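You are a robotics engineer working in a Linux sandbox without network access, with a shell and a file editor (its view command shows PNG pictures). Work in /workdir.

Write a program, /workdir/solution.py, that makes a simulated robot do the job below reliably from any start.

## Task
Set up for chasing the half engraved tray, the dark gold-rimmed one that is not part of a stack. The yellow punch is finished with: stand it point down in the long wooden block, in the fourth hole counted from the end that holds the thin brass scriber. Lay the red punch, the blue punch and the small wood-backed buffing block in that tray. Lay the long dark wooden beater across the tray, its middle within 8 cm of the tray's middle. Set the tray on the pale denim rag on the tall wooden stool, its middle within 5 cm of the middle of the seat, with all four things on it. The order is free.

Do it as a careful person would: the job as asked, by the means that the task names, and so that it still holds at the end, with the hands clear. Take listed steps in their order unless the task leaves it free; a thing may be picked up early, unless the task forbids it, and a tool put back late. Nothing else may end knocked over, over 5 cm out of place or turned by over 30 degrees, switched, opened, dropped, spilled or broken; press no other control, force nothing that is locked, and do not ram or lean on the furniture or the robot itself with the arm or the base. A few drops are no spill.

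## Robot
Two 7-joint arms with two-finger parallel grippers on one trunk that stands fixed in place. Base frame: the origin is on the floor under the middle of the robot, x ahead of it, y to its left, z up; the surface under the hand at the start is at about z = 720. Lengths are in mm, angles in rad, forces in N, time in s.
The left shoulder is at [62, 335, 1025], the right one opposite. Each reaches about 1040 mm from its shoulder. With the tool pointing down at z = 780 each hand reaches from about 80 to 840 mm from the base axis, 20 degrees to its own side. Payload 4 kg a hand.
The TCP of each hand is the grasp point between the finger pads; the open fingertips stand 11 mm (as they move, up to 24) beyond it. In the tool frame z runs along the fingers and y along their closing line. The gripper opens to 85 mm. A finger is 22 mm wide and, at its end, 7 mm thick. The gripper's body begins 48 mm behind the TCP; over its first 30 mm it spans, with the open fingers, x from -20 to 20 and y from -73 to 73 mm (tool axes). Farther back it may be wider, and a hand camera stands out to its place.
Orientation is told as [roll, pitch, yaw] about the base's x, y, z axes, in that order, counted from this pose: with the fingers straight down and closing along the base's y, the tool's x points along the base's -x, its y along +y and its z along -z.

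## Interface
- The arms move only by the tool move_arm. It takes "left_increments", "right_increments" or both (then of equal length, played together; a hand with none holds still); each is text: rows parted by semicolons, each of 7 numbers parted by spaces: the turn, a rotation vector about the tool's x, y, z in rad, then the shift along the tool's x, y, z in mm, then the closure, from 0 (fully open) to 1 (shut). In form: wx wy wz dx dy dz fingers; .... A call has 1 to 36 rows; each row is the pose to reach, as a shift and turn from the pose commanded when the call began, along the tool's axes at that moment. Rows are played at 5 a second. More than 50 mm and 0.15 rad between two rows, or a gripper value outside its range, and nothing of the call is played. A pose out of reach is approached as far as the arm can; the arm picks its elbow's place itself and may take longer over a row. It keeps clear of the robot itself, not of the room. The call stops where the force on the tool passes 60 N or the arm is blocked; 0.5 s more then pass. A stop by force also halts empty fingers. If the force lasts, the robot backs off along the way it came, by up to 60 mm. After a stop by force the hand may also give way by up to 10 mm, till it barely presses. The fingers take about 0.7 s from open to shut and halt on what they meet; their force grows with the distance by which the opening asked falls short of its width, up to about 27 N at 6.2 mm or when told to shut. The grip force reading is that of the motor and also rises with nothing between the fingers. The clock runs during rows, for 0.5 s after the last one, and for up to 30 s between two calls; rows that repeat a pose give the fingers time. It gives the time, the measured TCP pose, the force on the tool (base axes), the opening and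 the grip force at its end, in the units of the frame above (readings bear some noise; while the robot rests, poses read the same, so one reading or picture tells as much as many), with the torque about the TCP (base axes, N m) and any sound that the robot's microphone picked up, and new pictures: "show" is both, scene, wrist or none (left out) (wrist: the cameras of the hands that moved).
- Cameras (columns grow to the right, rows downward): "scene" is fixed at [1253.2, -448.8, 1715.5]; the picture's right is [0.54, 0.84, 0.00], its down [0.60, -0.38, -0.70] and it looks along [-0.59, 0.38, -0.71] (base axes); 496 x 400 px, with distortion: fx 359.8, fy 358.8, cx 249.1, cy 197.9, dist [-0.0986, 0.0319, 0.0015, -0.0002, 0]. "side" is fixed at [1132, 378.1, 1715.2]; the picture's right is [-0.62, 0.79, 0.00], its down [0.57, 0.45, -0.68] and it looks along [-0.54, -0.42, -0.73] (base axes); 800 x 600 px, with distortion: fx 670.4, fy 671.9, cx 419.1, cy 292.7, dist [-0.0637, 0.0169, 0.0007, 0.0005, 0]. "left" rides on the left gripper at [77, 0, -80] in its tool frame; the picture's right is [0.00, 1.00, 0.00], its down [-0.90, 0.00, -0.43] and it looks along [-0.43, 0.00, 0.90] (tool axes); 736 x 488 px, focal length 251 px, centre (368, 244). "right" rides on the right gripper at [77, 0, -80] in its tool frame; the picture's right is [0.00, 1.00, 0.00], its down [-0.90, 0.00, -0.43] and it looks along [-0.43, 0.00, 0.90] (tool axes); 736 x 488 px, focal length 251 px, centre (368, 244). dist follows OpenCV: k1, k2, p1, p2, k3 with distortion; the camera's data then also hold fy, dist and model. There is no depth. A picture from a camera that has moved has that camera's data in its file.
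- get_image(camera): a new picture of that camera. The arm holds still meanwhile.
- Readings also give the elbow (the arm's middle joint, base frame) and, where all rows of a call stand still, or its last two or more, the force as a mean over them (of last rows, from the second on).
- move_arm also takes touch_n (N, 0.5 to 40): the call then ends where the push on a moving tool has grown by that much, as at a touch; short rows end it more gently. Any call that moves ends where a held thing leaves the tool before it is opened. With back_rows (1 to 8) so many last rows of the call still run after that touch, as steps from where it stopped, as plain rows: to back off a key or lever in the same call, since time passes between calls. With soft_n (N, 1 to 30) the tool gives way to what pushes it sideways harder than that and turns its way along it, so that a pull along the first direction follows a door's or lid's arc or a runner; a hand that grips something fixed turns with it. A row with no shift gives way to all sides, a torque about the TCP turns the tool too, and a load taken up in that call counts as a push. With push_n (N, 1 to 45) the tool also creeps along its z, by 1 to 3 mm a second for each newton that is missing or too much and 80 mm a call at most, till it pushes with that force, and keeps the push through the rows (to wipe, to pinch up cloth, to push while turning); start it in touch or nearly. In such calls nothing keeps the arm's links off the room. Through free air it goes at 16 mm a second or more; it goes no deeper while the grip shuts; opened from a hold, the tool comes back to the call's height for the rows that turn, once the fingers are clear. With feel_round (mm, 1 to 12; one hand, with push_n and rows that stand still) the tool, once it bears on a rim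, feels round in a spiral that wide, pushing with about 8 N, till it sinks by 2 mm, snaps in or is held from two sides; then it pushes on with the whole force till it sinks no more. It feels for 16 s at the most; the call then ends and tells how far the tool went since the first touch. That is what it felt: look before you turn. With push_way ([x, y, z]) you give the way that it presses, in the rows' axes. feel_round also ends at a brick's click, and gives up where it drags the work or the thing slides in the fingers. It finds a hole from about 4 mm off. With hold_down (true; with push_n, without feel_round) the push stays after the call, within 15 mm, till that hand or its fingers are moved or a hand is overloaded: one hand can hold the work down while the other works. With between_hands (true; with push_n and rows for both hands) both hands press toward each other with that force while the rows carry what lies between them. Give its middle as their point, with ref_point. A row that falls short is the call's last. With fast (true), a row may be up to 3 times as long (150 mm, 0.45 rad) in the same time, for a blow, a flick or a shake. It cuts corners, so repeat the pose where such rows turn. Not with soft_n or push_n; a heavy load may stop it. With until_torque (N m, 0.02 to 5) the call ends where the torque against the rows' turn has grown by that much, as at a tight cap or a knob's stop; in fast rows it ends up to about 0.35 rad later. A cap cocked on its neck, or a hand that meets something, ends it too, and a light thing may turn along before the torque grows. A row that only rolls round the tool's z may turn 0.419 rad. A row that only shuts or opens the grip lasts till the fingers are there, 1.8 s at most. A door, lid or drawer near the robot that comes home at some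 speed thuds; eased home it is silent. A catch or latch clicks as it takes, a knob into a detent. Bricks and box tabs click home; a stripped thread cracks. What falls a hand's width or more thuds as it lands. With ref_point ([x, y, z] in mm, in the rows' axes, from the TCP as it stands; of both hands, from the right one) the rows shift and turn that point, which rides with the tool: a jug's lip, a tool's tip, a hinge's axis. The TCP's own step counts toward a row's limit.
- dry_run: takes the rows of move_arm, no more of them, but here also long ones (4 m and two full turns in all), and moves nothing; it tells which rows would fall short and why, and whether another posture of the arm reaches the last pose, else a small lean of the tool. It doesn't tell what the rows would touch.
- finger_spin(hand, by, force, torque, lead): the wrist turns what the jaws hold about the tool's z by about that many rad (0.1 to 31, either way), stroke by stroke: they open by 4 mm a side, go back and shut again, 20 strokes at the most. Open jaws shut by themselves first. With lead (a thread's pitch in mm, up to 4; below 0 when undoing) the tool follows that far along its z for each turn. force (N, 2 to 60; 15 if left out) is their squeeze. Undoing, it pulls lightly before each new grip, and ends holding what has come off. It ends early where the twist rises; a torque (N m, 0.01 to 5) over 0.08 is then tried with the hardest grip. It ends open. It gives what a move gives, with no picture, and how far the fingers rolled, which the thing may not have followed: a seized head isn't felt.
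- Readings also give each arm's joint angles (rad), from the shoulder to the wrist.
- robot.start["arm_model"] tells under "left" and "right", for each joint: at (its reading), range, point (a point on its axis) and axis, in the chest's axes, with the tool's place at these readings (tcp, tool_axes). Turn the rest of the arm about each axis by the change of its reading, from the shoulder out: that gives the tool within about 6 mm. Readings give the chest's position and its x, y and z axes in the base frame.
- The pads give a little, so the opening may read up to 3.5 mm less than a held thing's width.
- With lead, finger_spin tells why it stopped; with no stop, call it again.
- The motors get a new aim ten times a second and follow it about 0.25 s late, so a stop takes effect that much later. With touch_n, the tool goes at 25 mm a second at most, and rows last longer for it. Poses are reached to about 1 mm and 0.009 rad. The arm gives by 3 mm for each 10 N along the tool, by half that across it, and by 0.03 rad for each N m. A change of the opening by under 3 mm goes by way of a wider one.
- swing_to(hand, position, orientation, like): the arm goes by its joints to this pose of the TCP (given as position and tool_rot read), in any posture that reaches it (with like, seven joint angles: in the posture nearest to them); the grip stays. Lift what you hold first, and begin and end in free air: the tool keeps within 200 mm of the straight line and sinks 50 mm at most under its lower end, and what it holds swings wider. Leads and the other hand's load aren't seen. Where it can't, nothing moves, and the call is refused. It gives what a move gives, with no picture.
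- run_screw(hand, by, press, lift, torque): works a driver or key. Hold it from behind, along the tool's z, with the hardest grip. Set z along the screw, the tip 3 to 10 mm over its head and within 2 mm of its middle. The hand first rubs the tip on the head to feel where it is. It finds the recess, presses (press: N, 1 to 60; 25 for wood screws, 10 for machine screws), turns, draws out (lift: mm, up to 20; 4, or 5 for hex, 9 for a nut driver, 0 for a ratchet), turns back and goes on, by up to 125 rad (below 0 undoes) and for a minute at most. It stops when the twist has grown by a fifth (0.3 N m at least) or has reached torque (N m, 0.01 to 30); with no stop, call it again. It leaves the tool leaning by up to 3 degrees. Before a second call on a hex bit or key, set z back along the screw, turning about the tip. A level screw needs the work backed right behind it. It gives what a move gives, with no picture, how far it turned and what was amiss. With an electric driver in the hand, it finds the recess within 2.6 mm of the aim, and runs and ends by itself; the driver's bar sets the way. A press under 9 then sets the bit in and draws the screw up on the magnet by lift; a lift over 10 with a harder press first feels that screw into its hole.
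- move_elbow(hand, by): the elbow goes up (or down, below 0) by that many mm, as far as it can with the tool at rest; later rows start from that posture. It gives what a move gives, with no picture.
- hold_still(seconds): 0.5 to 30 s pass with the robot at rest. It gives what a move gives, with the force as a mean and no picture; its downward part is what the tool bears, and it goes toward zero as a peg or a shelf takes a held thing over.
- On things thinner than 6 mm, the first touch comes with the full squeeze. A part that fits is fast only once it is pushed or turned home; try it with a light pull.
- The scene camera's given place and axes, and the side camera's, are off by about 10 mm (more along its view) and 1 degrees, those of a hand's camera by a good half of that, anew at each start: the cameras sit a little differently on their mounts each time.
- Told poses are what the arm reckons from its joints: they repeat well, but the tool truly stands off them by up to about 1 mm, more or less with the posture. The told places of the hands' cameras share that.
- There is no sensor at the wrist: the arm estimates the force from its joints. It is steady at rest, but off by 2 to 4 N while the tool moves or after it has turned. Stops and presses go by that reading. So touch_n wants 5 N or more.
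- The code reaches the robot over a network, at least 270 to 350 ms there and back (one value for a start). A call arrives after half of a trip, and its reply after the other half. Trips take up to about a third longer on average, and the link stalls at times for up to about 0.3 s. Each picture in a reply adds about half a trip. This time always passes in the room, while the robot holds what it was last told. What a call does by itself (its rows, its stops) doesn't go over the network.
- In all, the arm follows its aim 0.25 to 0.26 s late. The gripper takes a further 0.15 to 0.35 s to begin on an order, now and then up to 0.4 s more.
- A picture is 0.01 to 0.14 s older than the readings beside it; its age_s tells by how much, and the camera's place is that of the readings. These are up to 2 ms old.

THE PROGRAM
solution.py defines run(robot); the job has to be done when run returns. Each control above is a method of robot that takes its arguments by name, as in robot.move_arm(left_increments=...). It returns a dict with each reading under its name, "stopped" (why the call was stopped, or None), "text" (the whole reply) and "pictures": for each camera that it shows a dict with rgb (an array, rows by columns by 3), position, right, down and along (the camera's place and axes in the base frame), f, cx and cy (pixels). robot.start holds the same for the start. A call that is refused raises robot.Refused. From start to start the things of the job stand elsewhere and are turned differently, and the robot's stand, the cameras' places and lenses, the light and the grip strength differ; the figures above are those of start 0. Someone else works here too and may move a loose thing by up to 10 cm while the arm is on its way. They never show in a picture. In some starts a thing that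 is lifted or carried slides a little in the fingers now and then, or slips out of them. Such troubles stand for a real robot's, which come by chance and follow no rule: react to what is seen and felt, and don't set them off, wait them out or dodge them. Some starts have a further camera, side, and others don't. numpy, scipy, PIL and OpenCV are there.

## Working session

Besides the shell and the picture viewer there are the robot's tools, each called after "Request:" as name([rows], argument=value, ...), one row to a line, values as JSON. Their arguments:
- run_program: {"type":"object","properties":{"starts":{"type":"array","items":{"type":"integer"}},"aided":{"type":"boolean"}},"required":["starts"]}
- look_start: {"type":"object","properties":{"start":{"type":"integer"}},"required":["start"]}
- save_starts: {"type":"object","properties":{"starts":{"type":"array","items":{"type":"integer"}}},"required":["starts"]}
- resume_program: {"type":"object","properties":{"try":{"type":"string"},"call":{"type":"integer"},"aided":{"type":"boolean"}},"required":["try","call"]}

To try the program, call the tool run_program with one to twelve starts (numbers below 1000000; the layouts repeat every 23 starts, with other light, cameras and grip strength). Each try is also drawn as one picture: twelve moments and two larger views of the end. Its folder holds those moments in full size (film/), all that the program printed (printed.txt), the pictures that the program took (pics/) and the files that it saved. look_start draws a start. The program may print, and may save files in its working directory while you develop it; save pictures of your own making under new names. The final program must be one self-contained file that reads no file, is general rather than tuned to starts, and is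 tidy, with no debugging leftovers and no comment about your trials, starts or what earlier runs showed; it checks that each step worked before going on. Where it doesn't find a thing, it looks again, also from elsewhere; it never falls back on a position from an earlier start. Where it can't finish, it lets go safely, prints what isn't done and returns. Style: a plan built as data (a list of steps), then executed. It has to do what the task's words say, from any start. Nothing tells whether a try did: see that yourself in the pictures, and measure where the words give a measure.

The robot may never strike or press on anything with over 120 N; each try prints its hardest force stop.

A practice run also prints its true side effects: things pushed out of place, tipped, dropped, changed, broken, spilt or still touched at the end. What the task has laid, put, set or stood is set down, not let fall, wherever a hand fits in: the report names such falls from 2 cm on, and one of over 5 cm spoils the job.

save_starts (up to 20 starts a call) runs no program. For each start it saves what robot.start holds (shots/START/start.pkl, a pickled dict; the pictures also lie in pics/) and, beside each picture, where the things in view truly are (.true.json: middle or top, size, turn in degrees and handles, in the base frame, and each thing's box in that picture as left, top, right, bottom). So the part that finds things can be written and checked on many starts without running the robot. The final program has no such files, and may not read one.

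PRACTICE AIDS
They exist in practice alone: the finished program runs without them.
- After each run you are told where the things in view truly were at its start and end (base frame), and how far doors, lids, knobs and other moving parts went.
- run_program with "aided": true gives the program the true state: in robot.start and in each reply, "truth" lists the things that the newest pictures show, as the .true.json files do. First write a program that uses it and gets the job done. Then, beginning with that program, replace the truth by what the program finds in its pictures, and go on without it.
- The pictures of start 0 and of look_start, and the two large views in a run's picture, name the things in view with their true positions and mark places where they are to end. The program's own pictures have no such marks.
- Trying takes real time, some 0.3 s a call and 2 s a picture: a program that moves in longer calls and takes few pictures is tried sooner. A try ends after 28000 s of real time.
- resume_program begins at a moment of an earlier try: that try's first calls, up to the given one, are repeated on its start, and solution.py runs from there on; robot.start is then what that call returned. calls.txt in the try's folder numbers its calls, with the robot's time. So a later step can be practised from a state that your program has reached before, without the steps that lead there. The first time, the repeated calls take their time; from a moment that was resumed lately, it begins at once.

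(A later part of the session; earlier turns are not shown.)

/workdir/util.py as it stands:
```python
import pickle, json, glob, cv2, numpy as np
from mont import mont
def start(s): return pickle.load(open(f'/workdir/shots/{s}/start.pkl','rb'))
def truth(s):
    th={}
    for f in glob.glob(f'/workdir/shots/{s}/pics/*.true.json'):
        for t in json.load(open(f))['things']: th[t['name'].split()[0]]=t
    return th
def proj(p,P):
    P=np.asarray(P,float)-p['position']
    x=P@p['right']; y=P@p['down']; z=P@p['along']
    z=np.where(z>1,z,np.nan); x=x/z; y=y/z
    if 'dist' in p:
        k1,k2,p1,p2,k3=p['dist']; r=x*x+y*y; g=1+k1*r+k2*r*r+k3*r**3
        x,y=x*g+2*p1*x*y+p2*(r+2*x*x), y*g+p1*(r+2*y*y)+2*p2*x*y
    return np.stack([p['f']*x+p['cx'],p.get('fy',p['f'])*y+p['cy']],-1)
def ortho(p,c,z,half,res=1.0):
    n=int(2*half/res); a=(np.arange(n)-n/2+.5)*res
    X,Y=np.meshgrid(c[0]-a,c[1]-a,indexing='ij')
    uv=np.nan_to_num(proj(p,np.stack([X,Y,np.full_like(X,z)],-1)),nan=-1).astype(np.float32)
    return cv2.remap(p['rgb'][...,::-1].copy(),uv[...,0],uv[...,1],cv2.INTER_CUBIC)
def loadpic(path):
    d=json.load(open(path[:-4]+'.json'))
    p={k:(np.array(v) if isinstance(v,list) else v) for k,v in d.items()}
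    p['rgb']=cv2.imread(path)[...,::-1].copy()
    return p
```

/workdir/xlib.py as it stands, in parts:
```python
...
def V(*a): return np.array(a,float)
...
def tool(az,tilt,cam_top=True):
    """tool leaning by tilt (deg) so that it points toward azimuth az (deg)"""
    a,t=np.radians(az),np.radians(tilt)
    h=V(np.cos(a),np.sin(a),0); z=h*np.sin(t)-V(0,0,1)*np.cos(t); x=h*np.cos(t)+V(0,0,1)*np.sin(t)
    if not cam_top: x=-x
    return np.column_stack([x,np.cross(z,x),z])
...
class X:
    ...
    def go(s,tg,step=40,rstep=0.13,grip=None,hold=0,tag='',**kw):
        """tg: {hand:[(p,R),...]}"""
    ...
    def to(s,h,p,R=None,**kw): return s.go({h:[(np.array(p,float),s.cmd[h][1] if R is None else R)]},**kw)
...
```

```bash
cd /workdir; ls runs; cat runs/008_start3/printed.txt | cut -c1-400 | head -80
```

```text
003_start0
004_start0
005_start0
006_start1
007_start1
008_start0
008_start2
008_start3
008_start4
           t=3.5 l p=[ 399.9  330.8 1050.2] dp=[-0.1  0.8  0.2] dr=[1.45 3.3  1.46] F=[-1.6, 0.8, -0.8] T=[-0.32, -0.27, 0.2] gap=85.2 gf=0.1 q=[ 0.31  0.09  0.35  1.76 -0.03  1.3   3.01] el=[97.8, 324.1, 1444.0] stop=None
           t=3.5 r p=[ 480.6 -400.   999.5] dp=[ 0.6  0.  -0.5] dr=[ 0.   0.  -0.2] F=[2.0, -2.3, -1.7] T=[0.36, 0.58, 0.17] gap=85.2 gf=0.1 q=[ 0.07  0.33  0.32  1.63 -0.11  1.2   1.85] el=[197.2, -326.0, 1423.1] stop=None
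           t=6.5 r p=[ 545.5 -392.7  855.1] dp=[0.5 0.3 0.1] dr=[-3.23  4.31  1.8 ] F=[4.2, -4.3, -3.2] T=[0.52, 1.13, 0.46] gap=85.2 gf=0.0 q=[ 0.24  0.68  0.59  1.65 -0.44  0.95  0.77] el=[322.0, -273.9, 1350.0] stop=None
           t=8.5 r p=[ 545.6 -392.6  745.1] dp=[0.6 0.4 0.1] dr=[-2.71  2.37  3.8 ] F=[3.6, -4.7, -2.0] T=[0.6, 0.93, 0.53] gap=85.2 gf=0.0 q=[ 0.17  0.86  0.48  1.71 -0.56  0.71  0.87] el=[378.0, -282.0, 1296.0] stop=None
           t=11.0 r p=[ 545.6 -392.8  745.4] dp=[0.6 0.2 0.4] dr=[-2.45  1.41  1.8 ] F=[3.0, -2.9, -3.1] T=[0.43, 0.92, 0.51] gap=46.8 gf=39.4 q=[ 0.17  0.86  0.48  1.72 -0.56  0.7   0.87] el=[378.0, -282.0, 1296.8] stop=None
           t=13.2 r p=[ 539.4 -315.2  835.2] dp=[  25.53 -307.21   38.2 ] dr=[  2.54  -1.26 -81.92] F=[3.5, -1.5, -3.0] T=[0.23, 0.84, 0.55] gap=0.0 gf=32.5 q=[ 0.38  0.69  0.56  1.71 -0.46  0.88  0.66] el=[312.8, -234.8, 1347.1] stop=stopped in row 7 (right hand): the held thing left the tool; the commanded pose is now the measured one
    >> ['stopped in row 7 (right hand): the held thing left the tool; the commanded pose is now the measured one']
           t=21.2 r p=[ 531.5 -214.   817.1] dp=[ 0.85 -4.13 -0.2 ] dr=[-4.4   0.81 -7.  ] F=[1.4, -0.6, -1.0] T=[0.25, 0.05, 0.11] gap=0.0 gf=32.9 q=[ 0.59  0.73  0.56  1.7  -0.49  0.85  0.46] el=[299.1, -178.0, 1336.1] stop=None
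           t=29.2 r p=[ 523.4 -109.   798.4] dp=[ 1.5  -4.46 -1.01] dr=[-4.4   0.81 -6.  ] F=[-1.0, 1.0, 0.4] T=[-0.25, -0.03, -0.01] gap=0.0 gf=32.8 q=[ 0.77  0.81  0.55  1.61 -0.52  0.87  0.26] el=[283.9, -120.1, 1311.8] stop=None
           t=36.7 r p=[515.2 -12.9 782.4] dp=[ 1.33 -4.91 -0.6 ] dr=[-4.4   0.81 -6.  ] F=[0.7, -0.5, 0.2] T=[0.14, 0.04, 0.09] gap=0.0 gf=33.3 q=[ 0.91  0.91  0.55  1.45 -0.54  0.94  0.07] el=[269.9, -70.0, 1280.1] stop=None
           t=38.5 r p=[516.  -12.9 782.3] dp=[ 2.13 -4.91 -0.7 ] dr=[-2.48  1.37 -7.  ] F=[0.4, -0.6, 0.4] T=[0.14, 0.03, 0.06] gap=70.5 gf=0.0 q=[ 0.91  0.91  0.55  1.45 -0.54  0.94  0.07] el=[271.0, -70.1, 1279.9] stop=None
           t=42.6 r p=[ 450.6 -352.8 1049.6] dp=[ 0.6 -2.8 -0.4] dr=[-4.45  0.45 -6.92] F=[1.9, 0.0, -0.9] T=[-0.03, 0.27, 0.0] gap=70.5 gf=0.1 q=[ 0.56  0.24  0.8   1.63 -0.17  1.34  0.62] el=[153.0, -279.8, 1432.0] stop=None
   TRUE [('yellow', [502.0, -50.0, 737.0], -90.0, 90), ('red sc', [342.0, 170.0, 726.0], 0.0, 90), ('half e', [530.0, -50.0, 741.0], -90.0, 0), ('felt b', [362.0, 267.0, 737.0], -140.0, 0), ('wooden', [546.0, -394.0, 735.0], -165.0, 0)]
           t=46.0 l p=[492.2 125.  909.9] dp=[-0.81  0.48  0.32] dr=[2.89 6.47 3.47] F=[1.7, 0.5, -2.4] T=[-0.23, 0.16, 0.08] gap=22.0 gf=0.1 q=[-0.82  0.94 -1.17  2.15 -0.16  0.11  2.97] el=[283.1, 583.0, 1276.8] stop=None
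           t=47.7 l p=[461.7 125.1 779. ] dp=[-1.31  0.58 -0.58] dr=[2.89 6.47 3.47] F=[1.4, 2.1, -2.2] T=[-0.42, 0.09, 0.13] gap=22.0 gf=0.2 q=[-0.72  1.24 -0.91  2.26  0.34 -0.23  2.77] el=[352.9, 596.9, 1167.1] stop=None
           t=49.5 l p=[474.5  92.  751.4] dp=[-1.39  1.03 -1.1 ] dr=[4.75 7.19 3.46] F=[1.9, 2.4, -1.8] T=[-0.49, 0.29, -0.03] gap=21.5 gf=0.0 q=[-0.56  1.27 -0.82  2.21  0.45 -0.33  2.63] el=[394.0, 551.0, 1155.0] stop=None
           t=51.4 l p=[474.8  91.7 752. ] dp=[-1.09  0.73 -0.5 ] dr=[ 1.05 11.14 10.46] F=[3.0, 2.3, -2.7] T=[-0.81, 0.47, 0.16] gap=3.2 gf=36.4 q=[-0.57  1.27 -0.82  2.21  0.45 -0.33  2.62] el=[394.0, 551.1, 1154.0] stop=None
           t=53.5 l p=[474.7  92.3 781.8] dp=[-1.19  1.33 -0.7 ] dr=[-0.7   1.87  3.48] F=[2.3, 1.4, -8.8] T=[0.02, 0.17, -0.1] gap=3.5 gf=37.1 q=[-0.59  1.2  -0.87  2.23  0.44 -0.29  2.58] el=[379.9, 553.1, 1182.0] stop=None
   TRUE [('yellow', [498.0, -50.0, 767.0], -92.0, 92), ('red sc', [342.0, 170.0, 726.0], 0.0, 90), ('half e', [525.0, -51.0, 772.0], -92.0, 3), ('felt b', [362.0, 267.0, 737.0], -140.0, 0), ('wooden', [546.0, -394.0, 735.0], -165.0, 0)]
           t=55.3 l p=[504.9  71.8 841.7] dp=[-0.99  0.83 -0.8 ] dr=[-0.7   1.87  3.48] F=[3.3, 1.9, -8.2] T=[0.1, 0.43, -0.32] gap=3.5 gf=37.3 q=[-0.57  1.07 -0.99  2.14  0.39 -0.13  2.47] el=[363.0, 535.9, 1231.9] stop=None
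still      t=58.1 l p=[505.   72.2 842. ] dp=[-0.89  1.23 -0.5 ] dr=[-0.7   1.87  3.48] F=[2.9, 2.0, -7.1] T=[0.2, 0.41, -0.15] gap=3.5 gf=36.8 q=[-0.58  1.07 -0.99  2.14  0.39 -0.13  2.47] el=[363.2, 536.9, 1232.1] stop=None
   TRUE [('yellow', [528.0, -70.0, 827.0], -92.0, 93), ('red sc', [342.0, 170.0, 726.0], 0.0, 90), ('half e', [556.0, -71.0, 832.0], -92.0, 3), ('felt b', [362.0, 267.0, 737.0], -140.0, 0), ('wooden', [546.0, -394.0, 735.0], -165.0, 0)]
           t=60.7 l p=[474.9  92.2 752.9] dp=[-0.99  1.23  0.4 ] dr=[-2.5   6.54  3.48] F=[2.2, 0.1, -4.7] T=[0.02, 0.29, 0.24] gap=3.2 gf=36.9 q=[-0.56  1.25 -0.79  2.21  0.55 -0.34  2.52] el=[394.9, 546.0, 1161.0] stop=None
           t=62.1 l p=[474.9  92.4 752.8] dp=[-0.99  1.43  0.3 ] dr=[-5.08  7.69  3.49] F=[0.2, -0.2, -2.9] T=[-0.37, -0.13, 0.2] gap=22.0 gf=0.1 q=[-0.56  1.25 -0.8   2.21  0.55 -0.34  2.52] el=[394.9, 546.0, 1161.0] stop=None
```

View /workdir/start0/pics/000_side.png

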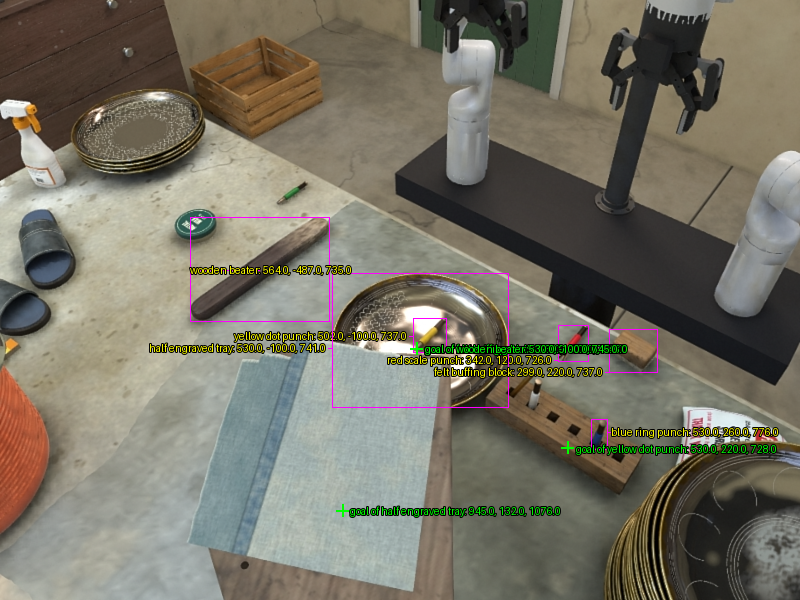

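View /workdir/runs/004_start0/pics/043_left.png

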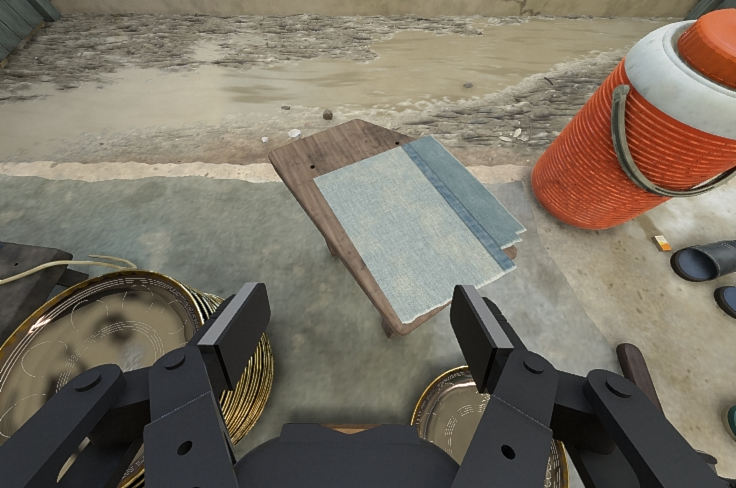

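```bash
cd /workdir; cat mont.py tab.py; python tab.py | head -30; cat shots/0/pics/000_side.true.json | head -c 2500
```

```text
import sys, cv2, numpy as np
def mont(ims, cols, out, scale=1.0):
    ims=[cv2.resize(i,None,fx=scale,fy=scale,interpolation=cv2.INTER_AREA if scale<1 else cv2.INTER_CUBIC) if scale!=1 else i for i in ims]
    h=max(i.shape[0] for i in ims); w=max(i.shape[1] for i in ims)
    rows=(len(ims)+cols-1)//cols
    M=np.zeros((rows*h,cols*w,3),np.uint8)
    for k,i in enumerate(ims):
        M[(k//cols)*h:(k//cols)*h+i.shape[0],(k%cols)*w:(k%cols)*w+i.shape[1]]=i
    cv2.imwrite(out,M)
if __name__=='__main__':
    out=sys.argv[1]; cols=int(sys.argv[2]); sc=float(sys.argv[3])
    mont([cv2.imread(f) for f in sys.argv[4:]],cols,out,sc)
import json,glob,pickle,sys
for s in range(0,40):
    th={}
    for f in glob.glob(f'shots/{s}/pics/*.true.json'):
        for t in json.load(open(f))['things']: th[t['name']]=t
    st=pickle.load(open(f'shots/{s}/start.pkl','rb'))
    print(s, list(st['pictures']), st['left_position'], st['right_position'], st['chest position'])
    if s<25:
      for n,t in sorted(th.items()):
        print('    ',n[:28].ljust(28),t.get('centre',t.get('top')),t['size'],t['yaw'],t.get('tilt'),t.get('foot_top_z'))
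0 ['scene', 'right', 'left', 'side'] [346.9, 145.8, 1233.9] [355.5, -123.6, 1234.0] [-0.0, -0.1, 1024.8]
     blue ring punch              [530.0, 260.0, 776.0] [13.0, 13.0, 96.0] -90.0 0 [728.0, 823.0]
     felt buffing block           [299.0, 220.0, 737.0] [70.0, 45.0, 34.0] 85.0 0 [720.0, 754.0]
     half engraved tray           [530.0, -100.0, 741.0] [322.0, 322.0, 42.0] -90.0 0 [720.0, 762.0]
     red scale punch              [342.0, 120.0, 726.0] [13.0, 13.0, 96.0] 0.0 90 [719.0, 733.0]
     seat of the work stool       [945.0, 132.0, 1076.0] [220.0, 220.0] -90.0 None None
     third hole from the left in  [530.0, 220.0, 728.0] [17.0, 17.0] -90.0 None None
     wooden beater                [564.0, -487.0, 735.0] [358.0, 47.0, 30.0] 177.0 0 [720.0, 750.0]
     yellow dot punch             [502.0, -100.0, 737.0] [13.0, 13.0, 96.0] -90.0 90 [731.0, 744.0]
1 ['scene', 'right', 'left', 'side'] [321.0, 196.4, 1234.6] [367.2, -81.6, 1234.3] [0.1, -0.0, 1024.7]
     blue ring punch              [530.0, 360.0, 776.0] [13.0, 13.0, 96.0] -90.0 0 [728.0, 823.0]
     felt buffing block           [426.0, 317.0, 737.0] [70.0, 45.0, 34.0] -124.0 0 [720.0, 754.0]
     half engraved tray           [530.0, 0.0, 741.0] [322.0, 322.0, 42.0] -90.0 0 [720.0, 762.0]
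     red scale punch              [342.0, 220.0, 726.0] [13.0, 13.0, 96.0] 0.0 90 [719.0, 733.0]
     seat of the work stool       [945.0, 232.0, 1076.0] [220.0, 220.0] -90.0 None None
     third hole from the left in  [530.0, 320.0, 728.0] [17.0, 17.0] -90.0 None None
     wooden beater                [728.0, -406.0, 735.0] [358.0, 47.0, 30.0] -12.0 0 [720.0, 750.0]
     yellow dot punch             [502.0, 0.0, 737.0] [13.0, 13.0, 96.0] -90.0 90 [731.0, 744.0]
2 ['scene', 'right', 'left', 'side'] [357.3, 118.3, 1234.0] [353.5, -127.8, 1234.1] [-0.1, 0.0, 1024.9]
     blue ring punch              [480.0, 260.0, 776.0] [13.0, 13.0, 96.0] -90.0 0 [728.0, 823.0]
     felt buffing block           [277.0, 204.0, 737.0] [70.0, 45.0, 34.0] 123.0 0 [720.0, 754.0]
     half engraved tray           [480.0, -100.0, 741.0] [322.0, 322.0, 42.0] -90.0 0 [720.0, 762.0]
     red scale punch              [292.0, 120.0, 726.0] [13.0, 13.0, 96.0] 0.0 90 [719.0, 733.0]
     seat of the work stool       [895.0, 132.0, 1076.0] [220.0, 220.0] -90.0 None None
     third hole from the left in  [480.0, 220.0, 728.0] [17.0, 17.0] -90.0 None None
     wooden beater                [563.0, -476.0, 735.0] [358.0, 47.0, 30.0] 6.0 0 [720.0, 750.0]
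     yellow dot punch             [452.0, -100.0, 737.0] [13.0, 13.0, 96.0] -90.0 90 [731.0, 744.0]
3 ['scene', 'right', 'left', 'side'] [333.8, 173.4, 1233.3] [348.3, -142.5, 1234.3] [0.0, -0.0, 1024.8]
     blue ring punch              [530.0, 310.0, 776.0] [13.0, 13.0, 96.0] -90.0 0 [728.0, 823.0]
     felt buffing block           [362.0, 267.0, 737.0] [70.0, 45.0, 34.0] -140.0 0 [720.0, 754.0]
{"time_s": 0.0, "things": [{"name": "yellow dot punch", "centre": [502.0, -100.0, 737.0], "size": [13.0, 13.0, 96.0], "yaw": -90.0, "tilt": 90, "foot_top_z": [731.0, 744.0], "box": [413, 318, 446, 352]}, {"name": "third hole from the left in the punch block", "top": [530.0, 220.0, 728.0], "size": [17.0, 17.0], "yaw": -90.0}, {"name": "red scale punch", "centre": [342.0, 120.0, 726.0], "size": [13.0, 13.0, 96.0], "yaw": 0.0, "tilt": 90, "foot_top_z": [719.0, 733.0], "box": [558, 325, 588, 361]}, {"name": "half engraved tray", "centre": [530.0, -100.0, 741.0], "size": [322.0, 322.0, 42.0], "yaw": -90.0, "tilt": 0, "foot_top_z": [720.0, 762.0], "box": [332, 273, 508, 407]}, {"name": "blue ring punch", "centre": [530.0, 260.0, 776.0], "size": [13.0, 13.0, 96.0], "yaw": -90.0, "tilt": 0, "foot_top_z": [728.0, 823.0], "box": [591, 419, 607, 449]}, {"name": "felt buffing block", "centre": [299.0, 220.0, 737.0], "size": [70.0, 45.0, 34.0], "yaw": 85.0, "tilt": 0, "foot_top_z": [720.0, 754.0], "box": [609, 329, 657, 372]}, {"name": "wooden beater", "centre": [564.0, -487.0, 735.0], "size": [358.0, 47.0, 30.0], "yaw": 177.0, "tilt": 0, "foot_top_z": [720.0, 750.0], "box": [190, 217, 329, 321]}, {"name": "seat of the work stool", "top": [945.0, 132.0, 1076.0], "size": [220.0, 220.0], "yaw": -90.0}]}Traceback (most recent call last):
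  File "/workdir/tab.py", line 10, in <module>
    print('    ',n[:28].ljust(28),t.get('centre',t.get('top')),t['size'],t['yaw'],t.get('tilt'),t.get('foot_top_z'))
    ~~~~~^^^^^^^^^^^^^^^^^^^^^^^^^^^^^^^^^^^^^^^^^^^^^^^^^^^^^^^^^^^^^^^^^^^^^^^^^^^^^^^^^^^^^^^^^^^^^^^^^^^^^^^^^^^
BrokenPipeError: [Errno 32] Broken pipe
```

```bash
cd /workdir; python - <<'E'
from util import *
for s in range(23):
    T=truth(s); C=np.array(T['half']['centre'][:2])
    print(s,C,'buff',np.array(T['felt']['centre'][:2])-C,T['felt']['yaw'],'beater',T['wooden']['centre'][:2],T['wooden']['yaw'])
st=start(0); print(st['arm_model']['left'])
E
python mont.py v/m.png 2 1 shots/5/pics/000_left.png shots/5/pics/000_right.png shots/12/pics/000_left.png shots/12/pics/000_right.png
```

```text
0 [ 530. -100.] buff [-231.  320.] 85.0 beater [564.0, -487.0] 177.0
1 [530.   0.] buff [-104.  317.] -124.0 beater [728.0, -406.0] -12.0
2 [ 480. -100.] buff [-203.  304.] 123.0 beater [563.0, -476.0] 6.0
3 [530. -50.] buff [-168.  317.] -140.0 beater [545.0, -393.0] -165.0
4 [530. -50.] buff [-194.  279.] -4.0 beater [546.0, -425.0] 15.0
5 [ 480. -100.] buff [-203.  321.] -13.0 beater [546.0, -524.0] 0.0
6 [480. -50.] buff [-218.  329.] 87.0 beater [762.0, -275.0] 68.0
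7 [480. -50.] buff [-162.  377.] 130.0 beater [356.0, -346.0] -155.0
8 [ 480. -100.] buff [-227.  337.] 101.0 beater [729.0, -419.0] -42.0
9 [480.   0.] buff [-207.  379.] 10.0 beater [719.0, -407.0] 145.0
10 [530.   0.] buff [-128.  323.] 155.0 beater [436.0, -389.0] 7.0
11 [480. -50.] buff [-116.  282.] -55.0 beater [715.0, -360.0] 15.0
12 [ 530. -100.] buff [-184.  325.] -146.0 beater [401.0, -430.0] -42.0
13 [480.   0.] buff [-135.  303.] 124.0 beater [335.0, -343.0] -154.0
14 [ 530. -100.] buff [-183.  325.] -125.0 beater [613.0, -334.0] -2.0
15 [480. -50.] buff [-201.  362.] -121.0 beater [698.0, -462.0] -67.0
16 [530. -50.] buff [-197.  357.] 132.0 beater [525.0, -429.0] -173.0
17 [530.   0.] buff [-151.  383.] -43.0 beater [639.0, -285.0] 29.0
18 [530.   0.] buff [-210.  370.] 59.0 beater [681.0, -450.0] 161.0
19 [ 530. -100.] buff [-217.  334.] -140.0 beater [723.0, -526.0] -11.0
20 [480.   0.] buff [-99. 312.] 16.0 beater [664.0, -384.0] -158.0
21 [ 530. -100.] buff [-99. 357.] 8.0 beater [743.0, -381.0] 164.0
22 [530. -50.] buff [-206.  284.] 59.0 beater [531.0, -409.0] -154.0
{'at': [0.44157, 0.10716, -0.14975, 1.14022, 0.01676, 1.89473, 2.55534], 'range': [[-3.05433, 3.05433], [-2.19911, 2.19911], [-3.05433, 3.05433], [0.03491, 2.53073], [-3.05433, 3.05433], [-2.04204, 2.04204], [-3.05433, 3.05433]], 'point': [[60.0, 330.0, -128.4], [62.3, 334.9, 0.0], [85.4, 331.0, 209.2], [102.1, 316.1, 418.4], [263.3, 201.7, 485.0], [346.9, 146.1, 518.8], [346.9, 145.9, 351.3]], 'axis': [[0.0, 0.0, -1.0], [0.4274, 0.9041, 0.0], [0.0967, -0.0457, 0.9943], [0.5568, 0.8305, -0.016], [0.7901, -0.5235, 0.3188], [0.5524, 0.8336, -0.0001], [0.0004, -0.0004, -1.0]], 'slides': [False, False, False, False, False, False, False], 'tcp': [346.9, 145.8, 209.3], 'tool_axes': [[-1.0, -0.0009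, -0.0004], [-0.0009, 1.0, -0.0004], [0.0004, -0.0004, -1.0]]}
```

View /workdir/v/m.png

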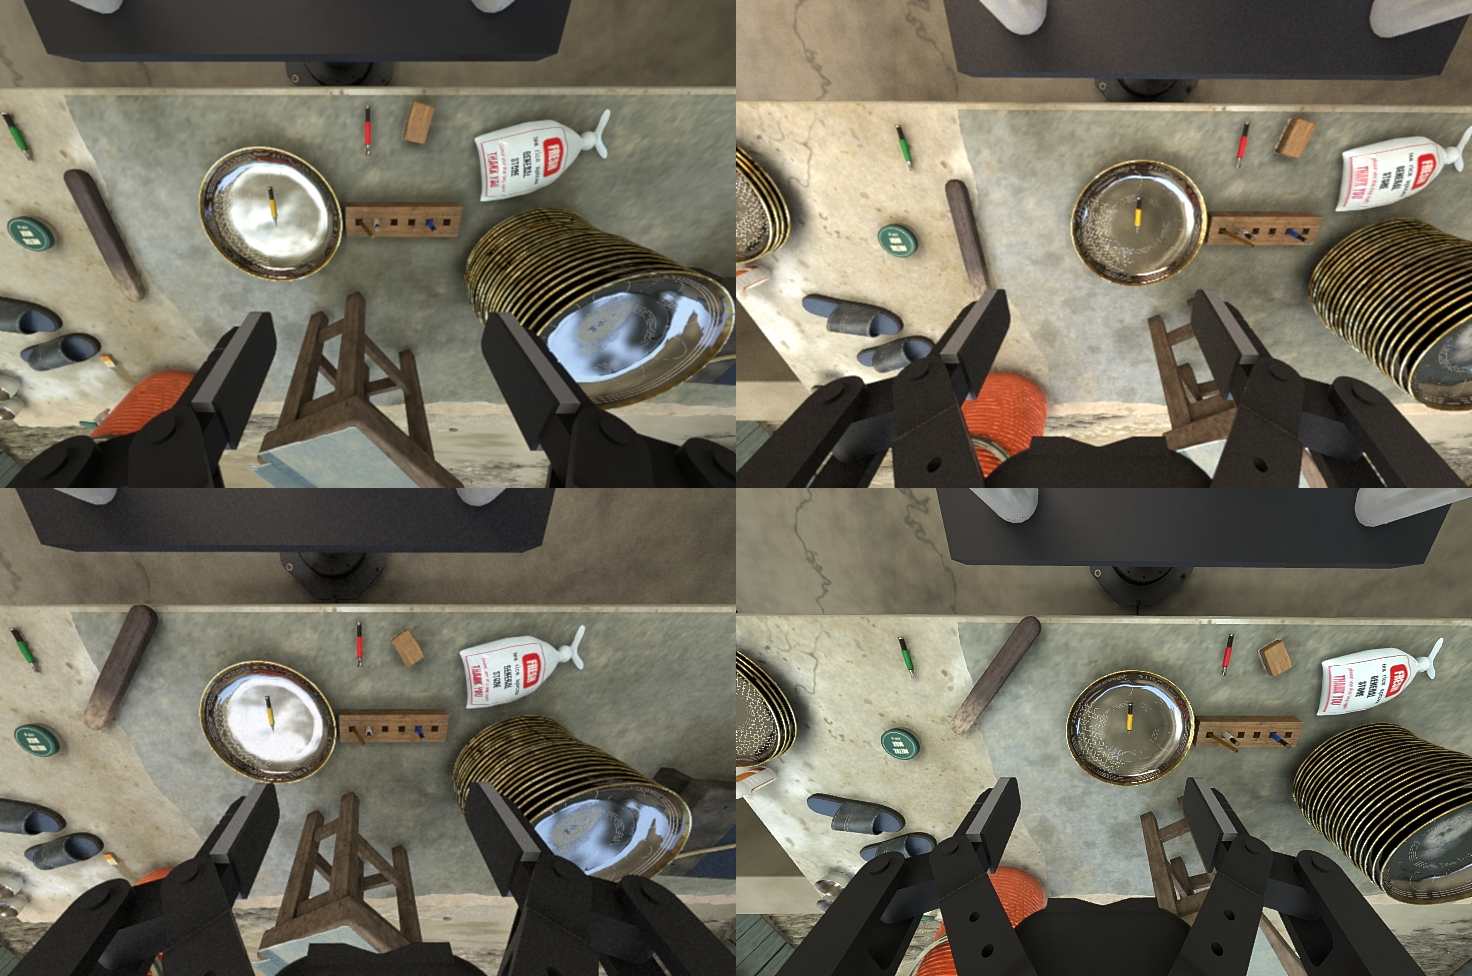

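```bash
cd /workdir; cat > e7.py <<'E'
def campose(cam,az,tilt):
    R=tool(az,tilt,True); return V(*cam)-R@V(77,0,-80),R
def run(robot):
    x=X(robot); T=x.truth(); x.rep=lambda *a:None
    C=V(*T['half']['centre']); B=V(*T['wooden']['centre'])
    x.go({'left':[(V(400,230,1200),tool(-90,20))],'right':[(V(380,-420,1130),tool(90,20))]},show='wrist')
    x.to('left',V(540,300,1300),tool(-10,50),show='wrist')
    x.to('left',V(600,40,1300),tool(15,50),show='wrist')
    x.to('left',V(C[0]+220,C[1]+230,1290),tool(-5,58),show='wrist')
    x.to('left',V(C[0]-30,C[1]+50,1200),tool(-20,30))
    x.to('left',*campose((C[0]-20,C[1],1080),-30,25),show='wrist')
    x.to('left',*campose((C[0]-40,C[1]+270,1030),-70,25),show='wrist')
    x.to('left',V(C[0]-150,C[1]+270,880),tool(-135,0),show='wrist')
    x.to('right',*campose((B[0]-50,B[1],1120),60,25),show='wrist')
    x.go({'left':[x.cmd['left']],'right':[x.cmd['right']]},grip=1.0,hold=5,show='wrist')
    print('GRIP',x.last['left_finger_force'],x.last['right_finger_force'],x.last['clock'])
E
cat xlib.py e7.py > solution.py
```

```text
(no output)
```

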